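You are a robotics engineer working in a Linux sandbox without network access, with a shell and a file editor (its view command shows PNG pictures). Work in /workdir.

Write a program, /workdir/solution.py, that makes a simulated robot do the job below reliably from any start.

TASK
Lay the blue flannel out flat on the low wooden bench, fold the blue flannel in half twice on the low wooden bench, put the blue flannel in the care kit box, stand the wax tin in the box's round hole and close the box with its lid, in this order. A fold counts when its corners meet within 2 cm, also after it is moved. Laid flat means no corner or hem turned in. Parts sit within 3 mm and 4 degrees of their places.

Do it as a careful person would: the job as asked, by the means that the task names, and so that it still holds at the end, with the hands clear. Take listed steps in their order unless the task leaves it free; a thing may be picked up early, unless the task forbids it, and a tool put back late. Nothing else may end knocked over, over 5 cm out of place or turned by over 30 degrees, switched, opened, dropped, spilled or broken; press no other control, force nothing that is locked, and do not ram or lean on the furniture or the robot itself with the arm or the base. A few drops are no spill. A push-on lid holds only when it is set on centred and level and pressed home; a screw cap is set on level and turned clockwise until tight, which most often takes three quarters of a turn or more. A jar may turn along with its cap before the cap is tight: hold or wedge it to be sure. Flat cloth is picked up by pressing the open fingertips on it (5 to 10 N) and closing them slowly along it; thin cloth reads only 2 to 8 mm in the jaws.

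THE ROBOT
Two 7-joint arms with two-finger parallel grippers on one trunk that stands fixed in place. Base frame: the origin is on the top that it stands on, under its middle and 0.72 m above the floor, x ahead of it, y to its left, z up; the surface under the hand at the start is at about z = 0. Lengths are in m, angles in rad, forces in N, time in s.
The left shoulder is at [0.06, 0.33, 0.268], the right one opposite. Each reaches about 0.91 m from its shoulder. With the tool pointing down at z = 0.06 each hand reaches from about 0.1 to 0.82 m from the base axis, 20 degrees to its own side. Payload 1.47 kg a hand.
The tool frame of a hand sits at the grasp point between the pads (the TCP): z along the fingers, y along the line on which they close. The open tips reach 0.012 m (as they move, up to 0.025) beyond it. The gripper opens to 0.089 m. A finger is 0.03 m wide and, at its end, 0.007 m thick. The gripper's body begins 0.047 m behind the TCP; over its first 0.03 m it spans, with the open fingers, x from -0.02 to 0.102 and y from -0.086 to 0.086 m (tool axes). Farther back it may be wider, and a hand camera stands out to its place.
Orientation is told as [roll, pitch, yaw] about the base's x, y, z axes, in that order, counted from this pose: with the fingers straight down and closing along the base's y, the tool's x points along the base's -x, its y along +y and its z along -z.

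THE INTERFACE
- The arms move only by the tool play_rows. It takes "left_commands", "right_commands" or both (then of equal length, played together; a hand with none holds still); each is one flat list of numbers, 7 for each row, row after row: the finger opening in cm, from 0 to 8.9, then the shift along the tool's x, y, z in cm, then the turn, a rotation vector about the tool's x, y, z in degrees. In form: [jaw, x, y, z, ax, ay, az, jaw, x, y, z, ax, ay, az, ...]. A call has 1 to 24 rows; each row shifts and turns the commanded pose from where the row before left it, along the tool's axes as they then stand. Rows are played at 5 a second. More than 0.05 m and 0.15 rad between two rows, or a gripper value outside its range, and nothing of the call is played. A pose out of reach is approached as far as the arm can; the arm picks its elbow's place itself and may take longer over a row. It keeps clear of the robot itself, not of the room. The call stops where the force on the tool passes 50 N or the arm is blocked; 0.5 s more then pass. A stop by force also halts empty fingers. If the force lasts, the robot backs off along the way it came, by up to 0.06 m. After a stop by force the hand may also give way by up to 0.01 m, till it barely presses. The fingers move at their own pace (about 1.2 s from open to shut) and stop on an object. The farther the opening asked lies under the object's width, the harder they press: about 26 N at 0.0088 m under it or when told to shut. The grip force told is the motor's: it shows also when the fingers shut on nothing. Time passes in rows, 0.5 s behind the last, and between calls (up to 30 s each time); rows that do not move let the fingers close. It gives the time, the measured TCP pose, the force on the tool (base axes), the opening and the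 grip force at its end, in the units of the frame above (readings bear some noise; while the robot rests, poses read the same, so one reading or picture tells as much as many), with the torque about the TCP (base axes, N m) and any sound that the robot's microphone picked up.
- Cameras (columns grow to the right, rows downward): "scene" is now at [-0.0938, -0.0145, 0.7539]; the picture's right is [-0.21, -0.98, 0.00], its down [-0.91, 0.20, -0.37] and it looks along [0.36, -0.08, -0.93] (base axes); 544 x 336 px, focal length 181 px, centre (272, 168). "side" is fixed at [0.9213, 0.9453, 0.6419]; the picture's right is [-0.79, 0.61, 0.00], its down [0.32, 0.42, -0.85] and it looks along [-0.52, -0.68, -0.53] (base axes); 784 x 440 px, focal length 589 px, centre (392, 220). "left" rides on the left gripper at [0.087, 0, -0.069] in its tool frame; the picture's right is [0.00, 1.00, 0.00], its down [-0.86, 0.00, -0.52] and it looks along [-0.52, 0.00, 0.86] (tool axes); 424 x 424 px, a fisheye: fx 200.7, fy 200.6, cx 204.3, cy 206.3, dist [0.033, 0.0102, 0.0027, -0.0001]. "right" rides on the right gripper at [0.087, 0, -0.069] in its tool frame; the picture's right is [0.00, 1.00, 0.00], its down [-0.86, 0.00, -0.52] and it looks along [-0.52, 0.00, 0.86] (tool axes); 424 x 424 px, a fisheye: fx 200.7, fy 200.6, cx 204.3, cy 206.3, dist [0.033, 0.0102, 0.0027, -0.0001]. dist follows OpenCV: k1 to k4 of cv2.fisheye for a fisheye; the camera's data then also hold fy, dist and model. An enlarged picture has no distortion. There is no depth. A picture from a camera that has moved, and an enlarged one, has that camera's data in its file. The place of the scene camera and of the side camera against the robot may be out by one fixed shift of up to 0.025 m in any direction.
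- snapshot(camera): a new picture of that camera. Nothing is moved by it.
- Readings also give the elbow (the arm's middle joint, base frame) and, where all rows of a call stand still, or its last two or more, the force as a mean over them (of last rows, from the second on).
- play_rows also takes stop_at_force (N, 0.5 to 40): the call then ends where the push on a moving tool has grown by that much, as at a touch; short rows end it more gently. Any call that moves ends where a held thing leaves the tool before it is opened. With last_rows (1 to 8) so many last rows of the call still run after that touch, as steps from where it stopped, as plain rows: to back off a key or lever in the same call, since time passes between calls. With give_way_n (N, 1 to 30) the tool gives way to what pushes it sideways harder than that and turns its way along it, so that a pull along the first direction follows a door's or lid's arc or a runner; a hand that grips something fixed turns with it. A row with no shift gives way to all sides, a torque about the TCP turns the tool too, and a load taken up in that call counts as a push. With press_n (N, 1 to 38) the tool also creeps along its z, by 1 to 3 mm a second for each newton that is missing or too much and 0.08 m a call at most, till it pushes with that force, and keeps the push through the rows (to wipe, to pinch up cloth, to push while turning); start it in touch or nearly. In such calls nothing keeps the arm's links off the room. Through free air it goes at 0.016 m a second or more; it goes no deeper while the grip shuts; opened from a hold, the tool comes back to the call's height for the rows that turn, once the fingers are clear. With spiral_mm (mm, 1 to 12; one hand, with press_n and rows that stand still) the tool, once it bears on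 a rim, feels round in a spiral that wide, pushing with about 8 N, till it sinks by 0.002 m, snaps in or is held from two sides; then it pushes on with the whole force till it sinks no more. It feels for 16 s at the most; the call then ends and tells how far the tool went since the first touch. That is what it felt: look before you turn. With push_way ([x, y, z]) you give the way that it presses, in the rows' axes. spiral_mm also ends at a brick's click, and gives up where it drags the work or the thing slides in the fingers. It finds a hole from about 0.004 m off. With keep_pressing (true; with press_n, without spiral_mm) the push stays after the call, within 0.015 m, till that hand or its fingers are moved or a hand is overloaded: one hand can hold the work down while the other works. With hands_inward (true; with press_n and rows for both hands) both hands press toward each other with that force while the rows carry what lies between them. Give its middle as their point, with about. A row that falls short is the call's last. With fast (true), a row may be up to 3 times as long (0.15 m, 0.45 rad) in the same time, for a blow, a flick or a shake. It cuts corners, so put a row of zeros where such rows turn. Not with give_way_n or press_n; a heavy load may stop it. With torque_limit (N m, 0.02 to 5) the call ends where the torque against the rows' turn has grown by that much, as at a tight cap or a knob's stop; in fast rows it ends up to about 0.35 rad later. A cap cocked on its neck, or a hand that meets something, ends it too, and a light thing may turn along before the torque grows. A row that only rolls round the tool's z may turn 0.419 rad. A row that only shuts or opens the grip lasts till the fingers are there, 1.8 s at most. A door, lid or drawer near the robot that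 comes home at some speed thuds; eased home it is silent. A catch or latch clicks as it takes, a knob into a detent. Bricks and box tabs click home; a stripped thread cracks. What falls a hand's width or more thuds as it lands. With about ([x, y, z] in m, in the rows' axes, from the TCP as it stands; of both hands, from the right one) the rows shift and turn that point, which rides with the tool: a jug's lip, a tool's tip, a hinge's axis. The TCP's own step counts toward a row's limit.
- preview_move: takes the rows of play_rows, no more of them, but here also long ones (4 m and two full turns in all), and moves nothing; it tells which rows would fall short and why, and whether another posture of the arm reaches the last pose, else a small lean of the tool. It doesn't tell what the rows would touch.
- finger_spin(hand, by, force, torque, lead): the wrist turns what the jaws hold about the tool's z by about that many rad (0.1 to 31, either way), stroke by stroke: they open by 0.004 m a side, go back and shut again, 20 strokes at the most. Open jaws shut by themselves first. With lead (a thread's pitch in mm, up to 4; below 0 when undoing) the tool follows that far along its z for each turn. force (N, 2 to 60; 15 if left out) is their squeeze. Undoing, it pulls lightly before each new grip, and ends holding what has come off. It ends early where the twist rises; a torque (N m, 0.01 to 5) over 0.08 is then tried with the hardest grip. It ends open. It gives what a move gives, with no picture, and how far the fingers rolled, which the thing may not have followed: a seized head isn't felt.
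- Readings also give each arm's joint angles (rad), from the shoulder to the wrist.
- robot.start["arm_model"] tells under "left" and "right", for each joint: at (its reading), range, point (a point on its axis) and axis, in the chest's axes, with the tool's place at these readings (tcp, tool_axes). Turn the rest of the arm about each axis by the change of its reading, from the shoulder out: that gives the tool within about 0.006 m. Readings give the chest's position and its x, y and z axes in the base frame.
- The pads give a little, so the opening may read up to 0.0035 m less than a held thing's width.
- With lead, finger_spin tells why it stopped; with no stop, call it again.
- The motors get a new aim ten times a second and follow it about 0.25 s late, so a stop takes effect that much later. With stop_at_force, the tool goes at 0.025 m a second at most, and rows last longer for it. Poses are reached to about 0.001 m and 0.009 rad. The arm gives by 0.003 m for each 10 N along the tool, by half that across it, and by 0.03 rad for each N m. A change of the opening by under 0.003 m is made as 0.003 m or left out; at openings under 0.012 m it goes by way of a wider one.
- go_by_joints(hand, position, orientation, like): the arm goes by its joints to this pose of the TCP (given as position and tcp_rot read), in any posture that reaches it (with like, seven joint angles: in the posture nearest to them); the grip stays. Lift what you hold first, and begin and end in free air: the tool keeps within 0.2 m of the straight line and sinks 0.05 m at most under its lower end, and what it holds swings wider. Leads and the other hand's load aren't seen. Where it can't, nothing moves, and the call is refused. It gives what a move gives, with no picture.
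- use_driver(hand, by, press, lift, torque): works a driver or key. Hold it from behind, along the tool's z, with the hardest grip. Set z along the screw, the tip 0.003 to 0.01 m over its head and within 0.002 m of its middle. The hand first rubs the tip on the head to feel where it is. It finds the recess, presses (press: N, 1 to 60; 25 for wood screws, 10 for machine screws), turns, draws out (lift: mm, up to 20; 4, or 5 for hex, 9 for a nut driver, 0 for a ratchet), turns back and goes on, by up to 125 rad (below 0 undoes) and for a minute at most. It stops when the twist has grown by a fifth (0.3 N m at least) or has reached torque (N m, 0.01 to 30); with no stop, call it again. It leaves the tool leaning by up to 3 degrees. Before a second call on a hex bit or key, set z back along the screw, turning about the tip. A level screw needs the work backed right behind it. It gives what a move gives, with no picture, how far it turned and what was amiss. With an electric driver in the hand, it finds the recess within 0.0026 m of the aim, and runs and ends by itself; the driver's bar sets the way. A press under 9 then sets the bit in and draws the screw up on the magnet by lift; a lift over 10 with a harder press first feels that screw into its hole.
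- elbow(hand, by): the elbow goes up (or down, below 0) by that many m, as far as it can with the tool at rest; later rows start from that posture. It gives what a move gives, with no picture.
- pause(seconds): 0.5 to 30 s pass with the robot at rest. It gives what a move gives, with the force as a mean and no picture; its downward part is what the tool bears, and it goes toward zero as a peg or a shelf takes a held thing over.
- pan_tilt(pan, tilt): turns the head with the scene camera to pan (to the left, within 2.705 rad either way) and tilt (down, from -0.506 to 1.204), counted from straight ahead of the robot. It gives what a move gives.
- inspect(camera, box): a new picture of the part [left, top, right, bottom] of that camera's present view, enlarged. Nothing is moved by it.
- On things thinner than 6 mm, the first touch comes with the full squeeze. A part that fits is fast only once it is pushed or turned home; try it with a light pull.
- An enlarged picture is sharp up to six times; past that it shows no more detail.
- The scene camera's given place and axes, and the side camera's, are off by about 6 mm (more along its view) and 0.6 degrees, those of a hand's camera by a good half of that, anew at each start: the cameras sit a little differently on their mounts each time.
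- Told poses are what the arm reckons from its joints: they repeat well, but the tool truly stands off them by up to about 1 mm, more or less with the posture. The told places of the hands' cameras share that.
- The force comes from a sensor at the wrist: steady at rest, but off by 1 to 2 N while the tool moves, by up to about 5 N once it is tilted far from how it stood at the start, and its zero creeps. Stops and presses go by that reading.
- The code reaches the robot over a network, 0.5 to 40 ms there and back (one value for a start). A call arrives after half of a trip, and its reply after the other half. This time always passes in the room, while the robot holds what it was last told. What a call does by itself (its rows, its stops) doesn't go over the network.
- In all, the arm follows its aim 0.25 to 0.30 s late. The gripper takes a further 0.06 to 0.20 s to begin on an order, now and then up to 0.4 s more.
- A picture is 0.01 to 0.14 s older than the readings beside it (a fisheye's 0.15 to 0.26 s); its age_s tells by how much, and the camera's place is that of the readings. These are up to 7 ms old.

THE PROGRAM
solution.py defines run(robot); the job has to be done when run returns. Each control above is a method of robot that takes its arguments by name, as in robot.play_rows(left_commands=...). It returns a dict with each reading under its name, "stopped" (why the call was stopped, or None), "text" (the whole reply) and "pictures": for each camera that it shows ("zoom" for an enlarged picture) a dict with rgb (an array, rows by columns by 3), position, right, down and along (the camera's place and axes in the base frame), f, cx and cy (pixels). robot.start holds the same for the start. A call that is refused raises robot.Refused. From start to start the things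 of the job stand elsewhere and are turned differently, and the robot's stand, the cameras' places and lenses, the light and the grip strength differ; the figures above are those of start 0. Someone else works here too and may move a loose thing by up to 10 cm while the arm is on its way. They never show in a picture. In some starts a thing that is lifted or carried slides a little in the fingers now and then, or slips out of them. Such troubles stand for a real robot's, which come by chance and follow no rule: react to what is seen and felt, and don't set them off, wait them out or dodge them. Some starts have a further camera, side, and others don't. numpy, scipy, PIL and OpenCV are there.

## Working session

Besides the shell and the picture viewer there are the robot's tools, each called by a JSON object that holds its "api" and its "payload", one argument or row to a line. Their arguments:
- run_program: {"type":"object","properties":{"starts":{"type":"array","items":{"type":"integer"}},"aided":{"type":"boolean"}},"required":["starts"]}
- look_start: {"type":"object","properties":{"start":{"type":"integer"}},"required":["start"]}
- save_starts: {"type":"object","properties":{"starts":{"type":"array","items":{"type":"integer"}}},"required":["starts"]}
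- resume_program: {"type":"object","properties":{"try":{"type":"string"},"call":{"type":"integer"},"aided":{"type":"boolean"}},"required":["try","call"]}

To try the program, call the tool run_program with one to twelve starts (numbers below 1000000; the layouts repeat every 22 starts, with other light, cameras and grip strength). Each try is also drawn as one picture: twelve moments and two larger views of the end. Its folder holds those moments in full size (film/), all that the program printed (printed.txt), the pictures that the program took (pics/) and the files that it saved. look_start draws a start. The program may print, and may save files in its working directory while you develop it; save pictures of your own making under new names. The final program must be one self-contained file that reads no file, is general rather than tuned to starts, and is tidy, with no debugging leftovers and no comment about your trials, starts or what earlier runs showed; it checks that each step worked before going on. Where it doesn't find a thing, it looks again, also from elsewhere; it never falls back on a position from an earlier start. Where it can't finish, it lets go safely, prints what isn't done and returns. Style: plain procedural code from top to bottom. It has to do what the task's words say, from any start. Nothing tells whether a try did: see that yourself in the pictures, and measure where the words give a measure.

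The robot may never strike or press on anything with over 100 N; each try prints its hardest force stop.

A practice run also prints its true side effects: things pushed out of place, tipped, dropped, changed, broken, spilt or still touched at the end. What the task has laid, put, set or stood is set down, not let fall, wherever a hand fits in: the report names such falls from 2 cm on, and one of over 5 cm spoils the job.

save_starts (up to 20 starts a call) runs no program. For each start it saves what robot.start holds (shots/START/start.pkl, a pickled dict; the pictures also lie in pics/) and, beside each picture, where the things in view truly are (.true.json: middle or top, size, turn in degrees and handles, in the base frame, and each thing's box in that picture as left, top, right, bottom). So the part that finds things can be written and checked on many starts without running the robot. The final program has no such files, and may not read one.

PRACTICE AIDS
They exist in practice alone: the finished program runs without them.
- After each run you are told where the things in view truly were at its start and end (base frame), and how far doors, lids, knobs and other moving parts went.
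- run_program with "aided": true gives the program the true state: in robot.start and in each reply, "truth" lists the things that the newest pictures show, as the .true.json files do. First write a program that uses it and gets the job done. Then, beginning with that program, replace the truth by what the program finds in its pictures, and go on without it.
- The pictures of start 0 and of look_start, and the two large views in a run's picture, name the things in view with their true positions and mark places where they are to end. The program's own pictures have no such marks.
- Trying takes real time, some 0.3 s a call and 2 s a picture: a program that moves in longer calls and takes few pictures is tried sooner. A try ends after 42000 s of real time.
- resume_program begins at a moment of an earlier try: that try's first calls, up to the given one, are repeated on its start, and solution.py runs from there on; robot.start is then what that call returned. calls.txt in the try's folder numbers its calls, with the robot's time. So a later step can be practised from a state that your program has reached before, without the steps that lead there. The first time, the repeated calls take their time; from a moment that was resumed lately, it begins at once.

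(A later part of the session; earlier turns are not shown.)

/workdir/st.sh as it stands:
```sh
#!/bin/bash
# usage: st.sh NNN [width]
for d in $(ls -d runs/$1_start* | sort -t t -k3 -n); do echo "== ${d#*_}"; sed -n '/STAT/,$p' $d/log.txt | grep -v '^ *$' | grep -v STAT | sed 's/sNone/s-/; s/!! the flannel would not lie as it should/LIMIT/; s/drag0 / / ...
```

{"api": "run_program", "payload": {
  "starts": [0,1,2,3,4,5,6,7,8,9,10,11],
  "aided": true
}}

```text
start 0: the program ran to its end; ended at 391 s after 243 calls; force stops 0; side effects: none; picture: runs/033_start0/film.png
truly, at the start (base frame, m): blue flannel middle [0.418, 0.038, 0.019], its own corners [[0.378, -0.034, 0.003], [0.475, 0.015, 0.002], [0.465, 0.14, 0.003], [0.331, 0.003, 0.003]], 28% lying open; low wooden bench top [0.297, 0.099, 0.0], turned 45.0 degrees; care kit box inside top [0.711, 0.159, 0.005], turned 45.0 degrees; red wax tin middle [0.146, -0.088, 0.016], turned 47.0 degrees; maple box lid middle [0.263, -0.256, 0.018], turned 51.0 degrees; care kit box middle [0.686, 0.184, 0.022], turned 45.0 degrees
truly, at the end (base frame, m): blue flannel middle [0.302, 0.126, 0.007], its own corners [[0.192, 0.095, 0.003], [0.353, 0.154, 0.01], [0.362, 0.3, 0.002], [0.165, 0.103, 0.001]], 49% lying open; low wooden bench top [0.297, 0.099, 0.0], turned 45.0 degrees; care kit box inside top [0.711, 0.159, 0.005], turned 45.0 degrees; red wax tin middle [0.146, -0.088, 0.016], turned 47.0 degrees; maple box lid middle [0.263, -0.256, 0.018], turned 51.0 degrees
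k 0
real 3613

start 1: the program ran to its end; ended at 360 s after 200 calls; force stops 0; side effects: none; picture: runs/033_start1/film.png
truly, at the start (base frame, m): blue flannel middle [0.445, 0.057, 0.017], its own corners [[0.433, -0.042, 0.017], [0.512, 0.041, 0.001], [0.443, 0.183, 0.001], [0.349, 0.013, 0.002]], 29% lying open; low wooden bench top [0.297, 0.17, 0.0], turned 45.0 degrees; care kit box inside top [0.711, 0.23, 0.005], turned 45.0 degrees; red wax tin middle [0.124, -0.018, 0.016], turned 48.0 degrees; maple box lid middle [0.24, -0.173, 0.018], turned -57.0 degrees
truly, at the end (base frame, m): blue flannel middle [0.442, 0.1, 0.004], its own corners [[0.287, 0.061, 0.001], [0.507, 0.236, 0.001], [0.507, 0.239, 0.007], [0.297, 0.076, 0.001]], 48% lying open; low wooden bench top [0.297, 0.17, 0.0], turned 45.0 degrees; care kit box inside top [0.711, 0.23, 0.005], turned 45.0 degrees; red wax tin middle [0.124, -0.018, 0.016], turned 48.0 degrees; maple box lid middle [0.24, -0.173, 0.018], turned -57.0 degrees; care kit box middle [0.686, 0.254, 0.022], turned 45.0 degrees
k 1
real 3146

start 2: the program ran to its end; ended at 330 s after 192 calls; force stops 0; side effects: none; picture: runs/033_start2/film.png
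truly, at the start (base frame, m): blue flannel middle [0.432, 0.044, 0.019], its own corners [[0.438, -0.043, 0.002], [0.503, 0.033, 0.002], [0.438, 0.136, 0.011], [0.352, -0.022, 0.003]], 28% lying open; low wooden bench top [0.297, 0.17, 0.0], turned 45.0 degrees; care kit box inside top [0.711, 0.23, 0.005], turned 45.0 degrees; red wax tin middle [0.129, -0.005, 0.016], turned 31.0 degrees; maple box lid middle [0.242, -0.192, 0.018], turned -38.0 degrees; care kit box middle [0.686, 0.254, 0.022], turned 45.0 degrees
truly, at the end (base frame, m): blue flannel middle [0.303, 0.237, 0.015], its own corners [[0.366, 0.175, 0.003], [0.188, 0.15, 0.005], [0.309, 0.281, 0.001], [0.33, 0.312, 0.001]], 26% lying open; low wooden bench top [0.297, 0.17, 0.0], turned 45.0 degrees; care kit box inside top [0.711, 0.23, 0.005], turned 45.0 degrees; red wax tin middle [0.129, -0.005, 0.016], turned 31.0 degrees; maple box lid middle [0.242, -0.192, 0.018], turned -38.0 degrees; care kit box middle [0.686, 0.254, 0.022], turned 45.0 degrees
k 2
real 3214

start 3: the program ran to its end; ended at 347 s after 215 calls; force stops 0; side effects: none; picture: runs/033_start3/film.png
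truly, at the start (base frame, m): blue flannel middle [0.4, 0.069, 0.018], its own corners [[0.364, 0.0, 0.001], [0.463, 0.044, 0.002], [0.459, 0.157, 0.008], [0.289, 0.061, 0.003]], 29% lying open; low wooden bench top [0.297, 0.17, 0.0], turned 45.0 degrees; care kit box inside top [0.711, 0.23, 0.005], turned 45.0 degrees; red wax tin middle [0.145, -0.007, 0.016], turned 48.0 degrees; maple box lid middle [0.27, -0.169, 0.018], turned 124.0 degrees
truly, at the end (base frame, m): blue flannel middle [0.433, 0.133, 0.004], its own corners [[0.287, 0.074, 0.006], [0.498, 0.279, 0.003], [0.476, 0.278, 0.002], [0.291, 0.083, 0.008]], 48% lying open; low wooden bench top [0.297, 0.17, 0.0], turned 45.0 degrees; care kit box inside top [0.711, 0.23, 0.005], turned 45.0 degrees; red wax tin middle [0.145, -0.007, 0.016], turned 48.0 degrees; maple box lid middle [0.27, -0.169, 0.018], turned 124.0 degrees; care kit box middle [0.686, 0.254, 0.022], turned 45.0 degrees
k 3
real 3437

start 4: the program ran to its end; ended at 365 s after 223 calls; force stops 0; side effects: none; picture: runs/033_start4/film.png
truly, at the start (base frame, m): blue flannel middle [0.422, 0.048, 0.018], its own corners [[0.391, -0.03, 0.001], [0.489, 0.018, 0.002], [0.463, 0.152, 0.001], [0.304, 0.021, 0.003]], 30% lying open; low wooden bench top [0.297, 0.17, 0.0], turned 45.0 degrees; care kit box inside top [0.711, 0.23, 0.005], turned 45.0 degrees; red wax tin middle [0.112, -0.02, 0.016], turned 52.0 degrees; maple box lid middle [0.215, -0.185, 0.018], turned 138.0 degrees
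truly, at the end (base frame, m): blue flannel middle [0.363, 0.152, 0.002], its own corners [[0.359, -0.057, 0.001], [0.567, 0.15, 0.005], [0.377, 0.355, 0.001], [0.162, 0.149, 0.002]], 98% lying open; low wooden bench top [0.297, 0.17, 0.0], turned 45.0 degrees; care kit box inside top [0.711, 0.23, 0.005], turned 45.0 degrees; red wax tin middle [0.112, -0.02, 0.016], turned 52.0 degrees; maple box lid middle [0.215, -0.185, 0.018], turned 138.0 degrees; care kit box middle [0.686, 0.254, 0.022], turned 45.0 degrees
k 4
real 3538

start 5: the program ran to its end; ended at 356 s after 202 calls; force stops 0; side effects: none; picture: runs/033_start5/film.png
truly, at the start (base frame, m): blue flannel middle [0.444, -0.025, 0.018], its own corners [[0.41, -0.104, 0.007], [0.509, -0.055, 0.002], [0.454, 0.104, 0.001], [0.348, -0.061, 0.003]], 28% lying open; low wooden bench top [0.262, 0.134, 0.0], turned 45.0 degrees; care kit box inside top [0.675, 0.194, 0.005], turned 45.0 degrees; red wax tin middle [0.093, -0.043, 0.016], turned 56.0 degrees; maple box lid middle [0.226, -0.195, 0.018], turned -42.0 degrees; care kit box middle [0.651, 0.219, 0.022], turned 45.0 degrees
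truly, at the end (base frame, m): blue flannel middle [0.397, 0.102, 0.004], its own corners [[0.246, 0.081, 0.001], [0.481, 0.234, 0.001], [0.474, 0.235, 0.001], [0.252, 0.084, 0.003]], 47% lying open; low wooden bench top [0.262, 0.134, 0.0], turned 45.0 degrees; care kit box inside top [0.675, 0.194, 0.005], turned 45.0 degrees; red wax tin middle [0.093, -0.043, 0.016], turned 56.0 degrees; maple box lid middle [0.226, -0.195, 0.018], turned -42.0 degrees; care kit box middle [0.651, 0.219, 0.022], turned 45.0 degrees
k 5
real 3557

start 6: the program ran to its end; ended at 408 s after 282 calls; force stops 0; side effects: none; picture: runs/033_start6/film.png
truly, at the start (base frame, m): blue flannel middle [0.403, 0.004, 0.016], its own corners [[0.372, -0.074, 0.001], [0.463, -0.011, 0.002], [0.434, 0.118, 0.001], [0.284, -0.06, 0.001]], 35% lying open; low wooden bench top [0.332, 0.134, 0.0], turned 45.0 degrees; care kit box inside top [0.746, 0.194, 0.005], turned 45.0 degrees; red wax tin middle [0.157, -0.056, 0.016], turned 46.0 degrees; maple box lid middle [0.31, -0.206, 0.019], turned 157.0 degrees
truly, at the end (base frame, m): blue flannel middle [0.744, 0.195, 0.009], its own corners [[0.642, 0.186, 0.013], [0.648, 0.185, 0.01], [0.645, 0.192, 0.01], [0.655, 0.192, 0.014]], 26% lying open; low wooden bench top [0.332, 0.134, 0.0], turned 45.0 degrees; care kit box inside top [0.745, 0.194, 0.005], turned 45.0 degrees; red wax tin middle [0.65, 0.288, 0.025], turned 32.0 degrees; maple box lid middle [0.31, -0.206, 0.018], turned 157.0 degrees
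k 6
real 3041

start 7: the program ran to its end; ended at 346 s after 194 calls; force stops 0; side effects: none; picture: runs/033_start7/film.png
truly, at the start (base frame, m): blue flannel middle [0.428, 0.034, 0.019], its own corners [[0.406, -0.042, 0.001], [0.485, 0.033, 0.002], [0.453, 0.134, 0.003], [0.337, -0.018, 0.003]], 28% lying open; low wooden bench top [0.297, 0.17, 0.0], turned 45.0 degrees; care kit box inside top [0.711, 0.23, 0.005], turned 45.0 degrees; red wax tin middle [0.124, -0.022, 0.016], turned 55.0 degrees; maple box lid middle [0.24, -0.205, 0.018], turned 54.0 degrees; care kit box middle [0.686, 0.254, 0.022], turned 45.0 degrees
truly, at the end (base frame, m): blue flannel middle [0.411, 0.085, 0.004], its own corners [[0.257, 0.061, 0.001], [0.486, 0.217, 0.001], [0.49, 0.217, 0.006], [0.264, 0.061, 0.006]], 47% lying open; low wooden bench top [0.297, 0.17, 0.0], turned 45.0 degrees; care kit box inside top [0.711, 0.23, 0.005], turned 45.0 degrees; red wax tin middle [0.124, -0.022, 0.016], turned 55.0 degrees; maple box lid middle [0.24, -0.205, 0.018], turned 54.0 degrees; care kit box middle [0.687, 0.255, 0.022], turned 45.0 degrees
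k 7
real 3336

start 8: the program ran to its end; ended at 345 s after 259 calls; force stops 0; side effects: none; picture: runs/033_start8/film.png
truly, at the start (base frame, m): blue flannel middle [0.428, 0.118, 0.017], its own corners [[0.395, 0.039, 0.005], [0.496, 0.082, 0.002], [0.485, 0.217, 0.001], [0.314, 0.088, 0.004]], 33% lying open; low wooden bench top [0.297, 0.17, 0.0], turned 45.0 degrees; care kit box inside top [0.711, 0.23, 0.005], turned 45.0 degrees; red wax tin middle [0.125, -0.038, 0.016], turned 53.0 degrees; maple box lid middle [0.244, -0.195, 0.018], turned -40.0 degrees; care kit box middle [0.686, 0.254, 0.022], turned 45.0 degrees
truly, at the end (base frame, m): blue flannel middle [0.32, 0.21, 0.009], its own corners [[0.373, 0.35, 0.001], [0.315, 0.224, 0.001], [0.21, 0.118, 0.001], [0.396, 0.116, 0.002]], 42% lying open; low wooden bench top [0.297, 0.17, 0.0], turned 45.0 degrees; care kit box inside top [0.711, 0.23, 0.005], turned 45.0 degrees; red wax tin middle [0.125, -0.038, 0.016], turned 53.0 degrees; maple box lid middle [0.244, -0.195, 0.018], turned -40.0 degrees; care kit box middle [0.686, 0.254, 0.022], turned 45.0 degrees
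k 8
real 2788

start 9: the program ran to its end; ended at 363 s after 218 calls; force stops 0; side effects: none; picture: runs/033_start9/film.png
truly, at the start (base frame, m): blue flannel middle [0.452, 0.018, 0.017], its own corners [[0.446, -0.073, 0.01], [0.518, 0.008, 0.001], [0.46, 0.121, 0.001], [0.353, -0.056, 0.002]], 30% lying open; low wooden bench top [0.297, 0.17, 0.0], turned 45.0 degrees; care kit box inside top [0.711, 0.23, 0.005], turned 45.0 degrees; red wax tin middle [0.13, -0.007, 0.016], turned 59.0 degrees; maple box lid middle [0.264, -0.189, 0.018], turned -18.0 degrees; care kit box middle [0.686, 0.254, 0.022], turned 45.0 degrees
truly, at the end (base frame, m): blue flannel middle [0.428, 0.148, 0.005], its own corners [[0.283, 0.101, 0.001], [0.477, 0.291, 0.001], [0.478, 0.288, 0.003], [0.291, 0.105, 0.005]], 45% lying open; low wooden bench top [0.297, 0.17, 0.0], turned 45.0 degrees; care kit box inside top [0.711, 0.23, 0.005], turned 45.0 degrees; red wax tin middle [0.13, -0.007, 0.016], turned 59.0 degrees; maple box lid middle [0.264, -0.189, 0.018], turned -18.0 degrees; care kit box middle [0.686, 0.254, 0.022], turned 45.0 degrees
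k 9
real 3447

start 10: the program ran to its end; ended at 341 s after 207 calls; force stops 0; side effects: none; picture: runs/033_start10/film.png
truly, at the start (base frame, m): blue flannel middle [0.425, 0.058, 0.017], its own corners [[0.41, -0.025, 0.001], [0.492, 0.045, 0.002], [0.458, 0.158, 0.017], [0.316, -0.005, 0.004]], 32% lying open; low wooden bench top [0.297, 0.099, 0.0], turned 45.0 degrees; care kit box inside top [0.711, 0.159, 0.005], turned 45.0 degrees; red wax tin middle [0.132, -0.084, 0.016], turned 35.0 degrees; maple box lid middle [0.3, -0.265, 0.018], turned 140.0 degrees; care kit box middle [0.686, 0.184, 0.022], turned 45.0 degrees
truly, at the end (base frame, m): blue flannel middle [0.463, 0.021, 0.002], its own corners [[0.454, -0.182, 0.003], [0.657, 0.028, 0.002], [0.466, 0.225, 0.009], [0.266, 0.019, 0.012]], 96% lying open; low wooden bench top [0.297, 0.099, 0.0], turned 45.0 degrees; care kit box inside top [0.711, 0.159, 0.005], turned 45.0 degrees; red wax tin middle [0.132, -0.084, 0.016], turned 35.0 degrees; maple box lid middle [0.3, -0.265, 0.018], turned 140.0 degrees
k 10
real 2901

start 11: the program ran to its end; ended at 342 s after 201 calls; force stops 0; side effects: none; picture: runs/033_start11/film.png
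truly, at the start (base frame, m): blue flannel middle [0.455, 0.08, 0.018], its own corners [[0.439, -0.001, 0.006], [0.512, 0.077, 0.001], [0.465, 0.193, 0.001], [0.364, 0.019, 0.004]], 30% lying open; low wooden bench top [0.297, 0.17, 0.0], turned 45.0 degrees; care kit box inside top [0.711, 0.23, 0.005], turned 45.0 degrees; red wax tin middle [0.124, -0.026, 0.016], turned 47.0 degrees; maple box lid middle [0.26, -0.179, 0.018], turned 114.0 degrees; care kit box middle [0.686, 0.254, 0.022], turned 45.0 degrees
truly, at the end (base frame, m): blue flannel middle [0.403, 0.118, 0.002], its own corners [[0.238, 0.117, 0.001], [0.508, 0.233, 0.001], [0.509, 0.247, 0.001], [0.242, 0.12, 0.003]], 51% lying open; low wooden bench top [0.297, 0.17, 0.0], turned 45.0 degrees; care kit box inside top [0.706, 0.233, 0.005], turned 44.0 degrees; red wax tin middle [0.124, -0.026, 0.016], turned 47.0 degrees; maple box lid middle [0.259, -0.189, 0.018], turned 111.0 degrees; care kit box middle [0.682, 0.258, 0.022], turned 44.0 degrees
k 11
real 1915
```

```bash
cd /workdir && ./st.sh 033 200
```

```text
== start0
 28s s- a0.29 [ 60 109] o0.28 z56: (l2* r3) l8.3 
 60s s- a0.29 [ 60 109] o0.28 z55: (l2* r3) l7.7 r3.2 span250 
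 124s s- a0.99 [271 290 291 291] o0.97 z15: hem276 l2:38/r1:38 
 144s s0 a1.00 [283 290 292 295] o0.99 z11: hem293 l3:28/r0:28 
 165s s0 a1.01 [283 294 296 296] o0.99 z10: way-64 turn-15 tip0.35 l2.9/r2.9 sym-129,-121,130,132 l2.6/r2.9 
 205s s1 a0.52 [ 8 46] o0.51 z23: hem l way4 turn-22 tip0.55 
   g1 l2.9/r3.5 sym127,-126,-131,132 
   g3 r3.5 l2.6 sym126,-130,-132,131 
   g0 l3.5/r2.9 sym124,-127,-130,132 
   g4 r3.5 l2.9 sym119,-127,-129,128 !! the fingers got a poor bite 
 331s s- a0.51 [10 55] o0.49 z30: (l2* r3) l6.7 r3.8 span275 LIMIT
== start1
 32s s- a0.30 [102 116] o0.29 z60: (l2* r3)drag22 l2.9 r2.6 span264 
 98s s- a0.97 [276 282 289 291] o0.95 z15: hem276 l2:38/r1:38 refused 
 122s s- a0.97 [282 284 287 295] o0.94 z15: hem297 l2:26/rx:26 
 142s s- a0.98 [282 291 293 296] o0.97 z9: hem283 l2:34/r1:18 
 162s s- a1.00 [287 291 293 295] o0.97 z6: hem295 l1:2/r0:26 
 184s s0 a0.99 [287 287 296 297] o0.97 z6: way-53 turn-7 tip0.35 l2.9/r2.9 sym-132,-129,129,130 l2.9/r2.9 
 224s s1 a0.52 [ 9 12] o0.52 z10: hem l 
   g4 r3.5 l3.5 sym87,-178,-180,68 u45 
   g5 r4.5 l11.2 sym167,-91,-92,154 u-45 
   g6 l2.9/r2.6 sym46,-238,-242,13 u90 
   g0 l0.0/r3.5 sym228,-56,-49,210 u-90 
   g1 l3.2/r3.8 sym128,-143,-145,111 u0 
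 357s s- a0.49 [ 7 18] o0.48 z20: hem l LIMIT
== start2
 33s s- a0.28 [ 89 100] o0.28 z64: (l2* r3) l2.1 r2.8 span270 
 109s s- a0.93 [256 286 287 293] o0.93 z23: hem266 l2:44/r1:44 
 130s s0 a1.00 [287 291 291 296] o1.00 z9: hem298 l2:26/r3:26 
 149s s0 a1.00 [288 294 295 298] o0.99 z8: way-54 turn-7 tip0.35 l2.8/r2.4 sym-131,-129,129,131 l2.8/r2.4 
 189s s1 a0.52 [ 5 11] o0.51 z14: hem l way-1 turn-38 tip0.55 
   g3 r3.2 l3.5 sym139,-137,-136,128 l2.8/r3.2 
 250s s- a0.34 [110] o0.32 z30: (lx* r0)drag57 l3.5 (lx* rx) r2.8 span238 LIMIT
== start3
 30s s- a0.30 [ 97 108] o0.29 z58: (l2* r3)drag18 l1.9 r3.6 span220 
 98s s- a0.89 [234 258 267 292] o0.86 z29: (l1* rx)drag223 l2.4 (lx* r0) r2.4 span275 
 169s s- a1.00 [280 281 293 294] o0.97 z14: hem284 l3:34/r0:34 
 187s s0 a1.01 [286 293 294 294] o0.99 z12: hem291 l2:30/r1:30 
 208s s0 a1.01 [289 291 292 299] o0.98 z11: way-47 turn0 tip0.35 l2.9/r2.9 sym-128,-127,133,131 l2.9/r2.9 
 247s s1 a0.52 [10 12] o0.49 z15: hem l 
   g3 r4.0 l2.9 sym101,-191,-175,85 u45 
   g4 r3.6 l10.8 sym180,-107,-79,171 u-45 
   g5 r10.8 l2.9 sym221,-69,-39,211 u-90 LIMIT
== start4
 30s s- a0.30 [101 109] o0.30 z57: (l2* r3) l2.3 r2.9 span275 
 97s s- a0.99 [278 287 287 295] o0.98 z12: hem278 l2:46/r1:46 
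 115s s0 a1.00 [289 290 294 296] o1.00 z11: hem303 l2:30/r3:30 
 134s s0 a1.01 [292 293 295 298] o0.98 z9: way-52 turn-7 tip0.35 l2.9/r2.9 sym-129,-131,130,132 l2.9/r2.9 
 172s s1 a0.52 [6 8] o0.52 z11: hem l way8 turn-30 tip0.55 
   g0 l2.3/r4.3 sym143,-129,-135,133 
   g3 r4.1 l3.2 sym139,-131,-133,130 
   g1 l2.9/r4.1 sym139,-131,-132,131 
   g5 r4.3 l10.7 sym134,-129,-130,124 !! the fingers got a poor bite 
 294s s- a0.49 [3 9] o0.49 z25: (l2* r0) l2.9 r2.9 span285 LIMIT
== start5
 31s s- a0.28 [ 76 111] o0.28 z54: (l2* r3) l2.6 r2.9 span258 
 92s s- a0.98 [284 286 289 289] o0.97 z10: hem284 l2:42/r1:42 
 113s s- a0.99 [289 290 296 296] o1.00 z9: hem300 l2:32/r3:32 
 132s s0 a0.99 [285 293 296 296] o0.98 z6: way-54 turn-7 tip0.35 l3.2/r2.9 sym-131,-132,129,130 l2.9/r2.9 
 171s s1 a0.51 [ 6 13] o0.51 z8: hem l 
   g2 l11.5/r4.5 sym88,-172,-179,75 u45 
   g3 r11.5 l4.8 sym180,-97,-92,169 u-45 
   g4 r3.8 l4.5 sym205,-56,-45,194 u-90 
   g5 r6.4 l9.9 sym116,-146,-140,101 u0 
 292s s- a0.47 [ 5 10] o0.48 z14: hem l 
   g6 l11.2/r3.5 sym86,-181,-176,76 u45 
   g0 l2.6/r3.5 sym180,-94,-83,172 u-45 
   g1 l3.2/r3.8 sym32,-230,-225,26 u90 LIMIT
== start6
 27s s- a0.35 [ 89 111] o0.35 z52: (l2* rx)drag187 l8.8 
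 58s s- a0.35 [ 90 110] o0.35 z49: (l2* rx)drag191 l3.2 (lx* r3) r2.7 span270 
 138s s- a0.91 [242 285 287 292] o0.90 z23: hem257 lx:58/r1:58 refused 
 162s s0 a0.99 [289 291 291 294] o0.98 z9: hem294 l1:2/r0:36 
 178s s0 a0.99 [289 289 292 296] o0.98 z9: way-53 turn-7 tip0.35 l2.7/r2.7 sym-129,-127,132,129 l2.7/r2.7 
 218s s1 a0.51 [8 9] o0.51 z12: hem l way-8 turn-45 tip0.55 
   g1 l6.0/r4.5 sym133,-132,-135,123 l4.0/r4.0 
 258s s2 a0.27 [13] o0.27 z23: l5.3 l4.5 l4.5 
 288s s2 a0.25 [15] o0.26 z27: @290
 l51.5 held x1.4 z-13.0 s1.14/0.89 touch9.0 spiral3.9 top42.9 tin off4.5 l51.2 held x2.5 z-26.0 s0.87/0.85 touch0.2 top44.0 tin off2.6 l51.2 held x2.5 z-26.0 s0.76/0.86 touch-0.3 top44.0 tin off2.5 l5
 @406
== start7
 30s s- a0.28 [ 73 106] o0.28 z55: (l2* r3) l3.3 r2.6 span264 
 103s s- a0.93 [251 286 289 292] o0.92 z23: hem252 l2:60/r1:60 
 124s s0 a1.01 [290 293 294 295] o0.99 z9: hem296 l1:28/r0:34 
 144s s0 a1.01 [290 293 295 297] o1.00 z9: way-55 turn-15 tip0.35 l2.6/r2.6 sym-131,-132,129,129 l2.6/r2.6 
 184s s1 a0.53 [7 9] o0.52 z11: hem l 
   g1 l4.0/r2.6 sym94,-172,-178,82 u45 
   g2 l11.6/r9.9 sym183,-75,-80,173 u-45 
   g3 r5.0 l2.3 sym70,-213,-218,32 u90 
   g4 r4.0 l7.3 sym233,-29,-29,216 u-90 
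   g5 r4.0 l3.6 sym132,-130,-132,114 u0 
 314s s- a0.47 [ 6 15] o0.46 z17: hem l 
   g6 l2.6/r3.6 sym87,-182,-186,72 u45 LIMIT
== start8
 28s s- a0.33 [ 95 110] o0.33 z54: (l2* r3) l8.4 
 60s s- a0.33 [ 96 109] o0.33 z53: (l2* r3) l8.4 
 92s s- a0.33 [ 96 109] o0.33 z53: (l2* r3) l8.4 
 120s s- a0.33 [ 96 109] o0.33 z48: (l3* r0)drag99 l11.6 
 151s s- a0.33 [ 96 111] o0.34 z49: (l2 r3*) r11.2 
 187s s- a0.34 [ 95 118] o0.35 z49: shake l6.8 
 216s s- a0.35 [100 107] o0.34 z38: (lx* r1)drag69 l10.4 
 248s s- a0.34 [101 119] o0.34 z38: (lx* r1)drag43 l4.0 r0.0 (lx* rx) r4.4 span270 LIMIT
== start9
 30s s- a0.30 [ 95 109] o0.30 z62: (l2* r3) l2.0 r2.3 span285 
 95s s- a0.98 [281 288 289 289] o0.97 z16: hem289 l1:30/r0:30 
 114s s- a1.00 [291 291 293 297] o1.00 z11: hem295 l2:26/r3:26 
 135s s0 a1.00 [290 294 295 295] o1.00 z7: way-48 turn-15 tip0.35 l2.9/r2.9 sym-129,-131,131,131 l2.9/r2.9 
 173s s1 a0.51 [ 7 10] o0.51 z10: hem l 
   g0 l2.3/r4.9 sym99,-171,-175,83 u45 
   g1 l5.2/r3.5 sym187,-70,-74,176 u-45 
   g2 l11.3/r0.0 sym226,-28,-26,215 u-90 
   g3 r4.1 l3.2 sym131,-129,-129,122 u0 
 275s s- a0.48 [3 9] o0.48 z19: hem l 
   g4 r3.2 l3.2 sym163,-88,-86,155 u-45 
   g5 r7.2 l4.1 sym193,-69,-62,184 u-90 !! stopped in row 3 (left hand): the held thing left the tool;  
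 361s s- a0.45 [ 4 10] o0.45 z27: hem l LIMIT
== start10
 30s s- a0.33 [ 96 108] o0.32 z53: (lx r0*)drag13 r6.4 l4.8 span250 
 108s s- a0.41 [ 50 126 219 257] o0.40 z37: (l2* r3) l2.7 r3.2 span275 
 171s s- a0.90 [213 275 288 290] o0.87 z16: hem278 l0:38/r3:24 refused 
 201s s- a0.92 [216 280 282 293] o0.90 z17: hem292 l1:10/r0:28 
 221s s- a0.92 [218 283 287 289] o0.90 z16: hem282 l0:34/r3:26 refused 
 250s s- a0.93 [221 278 287 292] o0.92 z16: hem294 l1:10/r0:28 
 272s s- a0.93 [221 278 289 291] o0.92 z17: (l1* r0) l2.7 r2.7 span275 LIMIT
== start11
 31s s- a0.30 [ 78 107] o0.30 z55: (l2* r3) l2.5 r2.5 span258 
 88s s- a0.95 [267 287 287 293] o0.95 z18: hem270 l2:42/r1:28 
 108s s0 a0.99 [288 290 292 294] o0.99 z10: hem299 l2:24/r3:24 
 130s s0 a0.98 [288 291 294 295] o0.98 z8: way-63 turn-15 tip0.35 !! stopped in row 4 (left hand): the force on the tool changed by as much as was asked;  
 167s s0 a0.98 [288 292 294 295] o0.98 z8: way-63 turn-15 tip0.35 !! stopped in row 4 (left hand): the force on the tool changed by as much as was asked;  
 210s s0 a0.98 [288 292 294 295] o0.98 z8: way-70 turn-22 tip0.35 !! stopped in row 4 (left hand): the force on the tool changed by as much as was asked;  
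 249s s0 a0.99 [288 292 294 295] o0.98 z8: way-70 turn-22 tip0.35 !! stopped in row 4 (left hand): the force on the tool changed by as much as was asked;  
 283s s0 a0.99 [288 292 294 295] o0.98 z8: hem291 l1:0/r0:30 
 302s s0 a0.99 [288 292 295 296] o0.99 z7: way-65 turn-15 tip0.35 l2.7/r2.5 sym-131,-127,129,130 l2.7/r2.5 LIMIT
```

```bash
cd /workdir; ls; wc -l src/*; cat build.py; cat st.sh
```

```text
build.py
cfeat.py
cfit.py
corners028.pkl
cornerset.py
cpair.py
cs.py
curl.py
cview.py
dev.py
ed.py
flatf.py
folderr.py
foldf.py
geo.py
gripv.py
heapv.py
inhand.py
lab.sh
lay.py
lidh.py
m.py
mock.py
ov.py
pairf.py
phase.py
pics
raw.py
runs
second.py
seq.py
shots
solution.py
src
src_027
src_028
src_029
src_032
st.sh
start0
strokez.py
t_fold.py
tinf.py
tipf.py
tipg.py
tools_ov.py
tops.py
v
zoomg.py
    90 src/base.py
   514 src/clothact.py
   189 src/clothvis.py
    98 src/devlog.py
    45 src/e1.py
    30 src/e2.py
   108 src/e3.py
    20 src/e4.py
   155 src/e5.py
    92 src/e6.py
    24 src/e7.py
   130 src/find.py
    25 src/head.py
    28 src/l1.py
    44 src/l2.py
    34 src/l3.py
   310 src/motion.py
   144 src/plan.py
   213 src/rigid.py
   163 src/rigidact.py
   125 src/vis.py
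  2581 total
import sys,pickle,ast
main=sys.argv[1]; starts=[int(a) for a in sys.argv[2:]]
import os
parts=['head','devlog','vis','clothvis','motion','rigid','plan','find','clothact','rigidact',main]
s='\n'.join(open(f'/workdir/src/{p}.py').read() for p in parts)
s=s.replace('XORDER',str([pickle.load(open(f'/workdir/shots/{i}/start.pkl','rb'))['left_position'] for i in starts]))
s=s.replace('XVAR',os.environ.get('VAR','{}'))
ast.parse(s); open('/workdir/solution.py','w').write(s)
#!/bin/bash
# usage: st.sh NNN [width]
for d in $(ls -d runs/$1_start* | sort -t t -k3 -n); do echo "== ${d#*_}"; sed -n '/STAT/,$p' $d/log.txt | grep -v '^ *$' | grep -v STAT | sed 's/sNone/s-/; s/!! the flannel would not lie as it should/LIMIT/; s/drag0 / /g; s/pair//g' | cut -c1-${2:-230}; done
```

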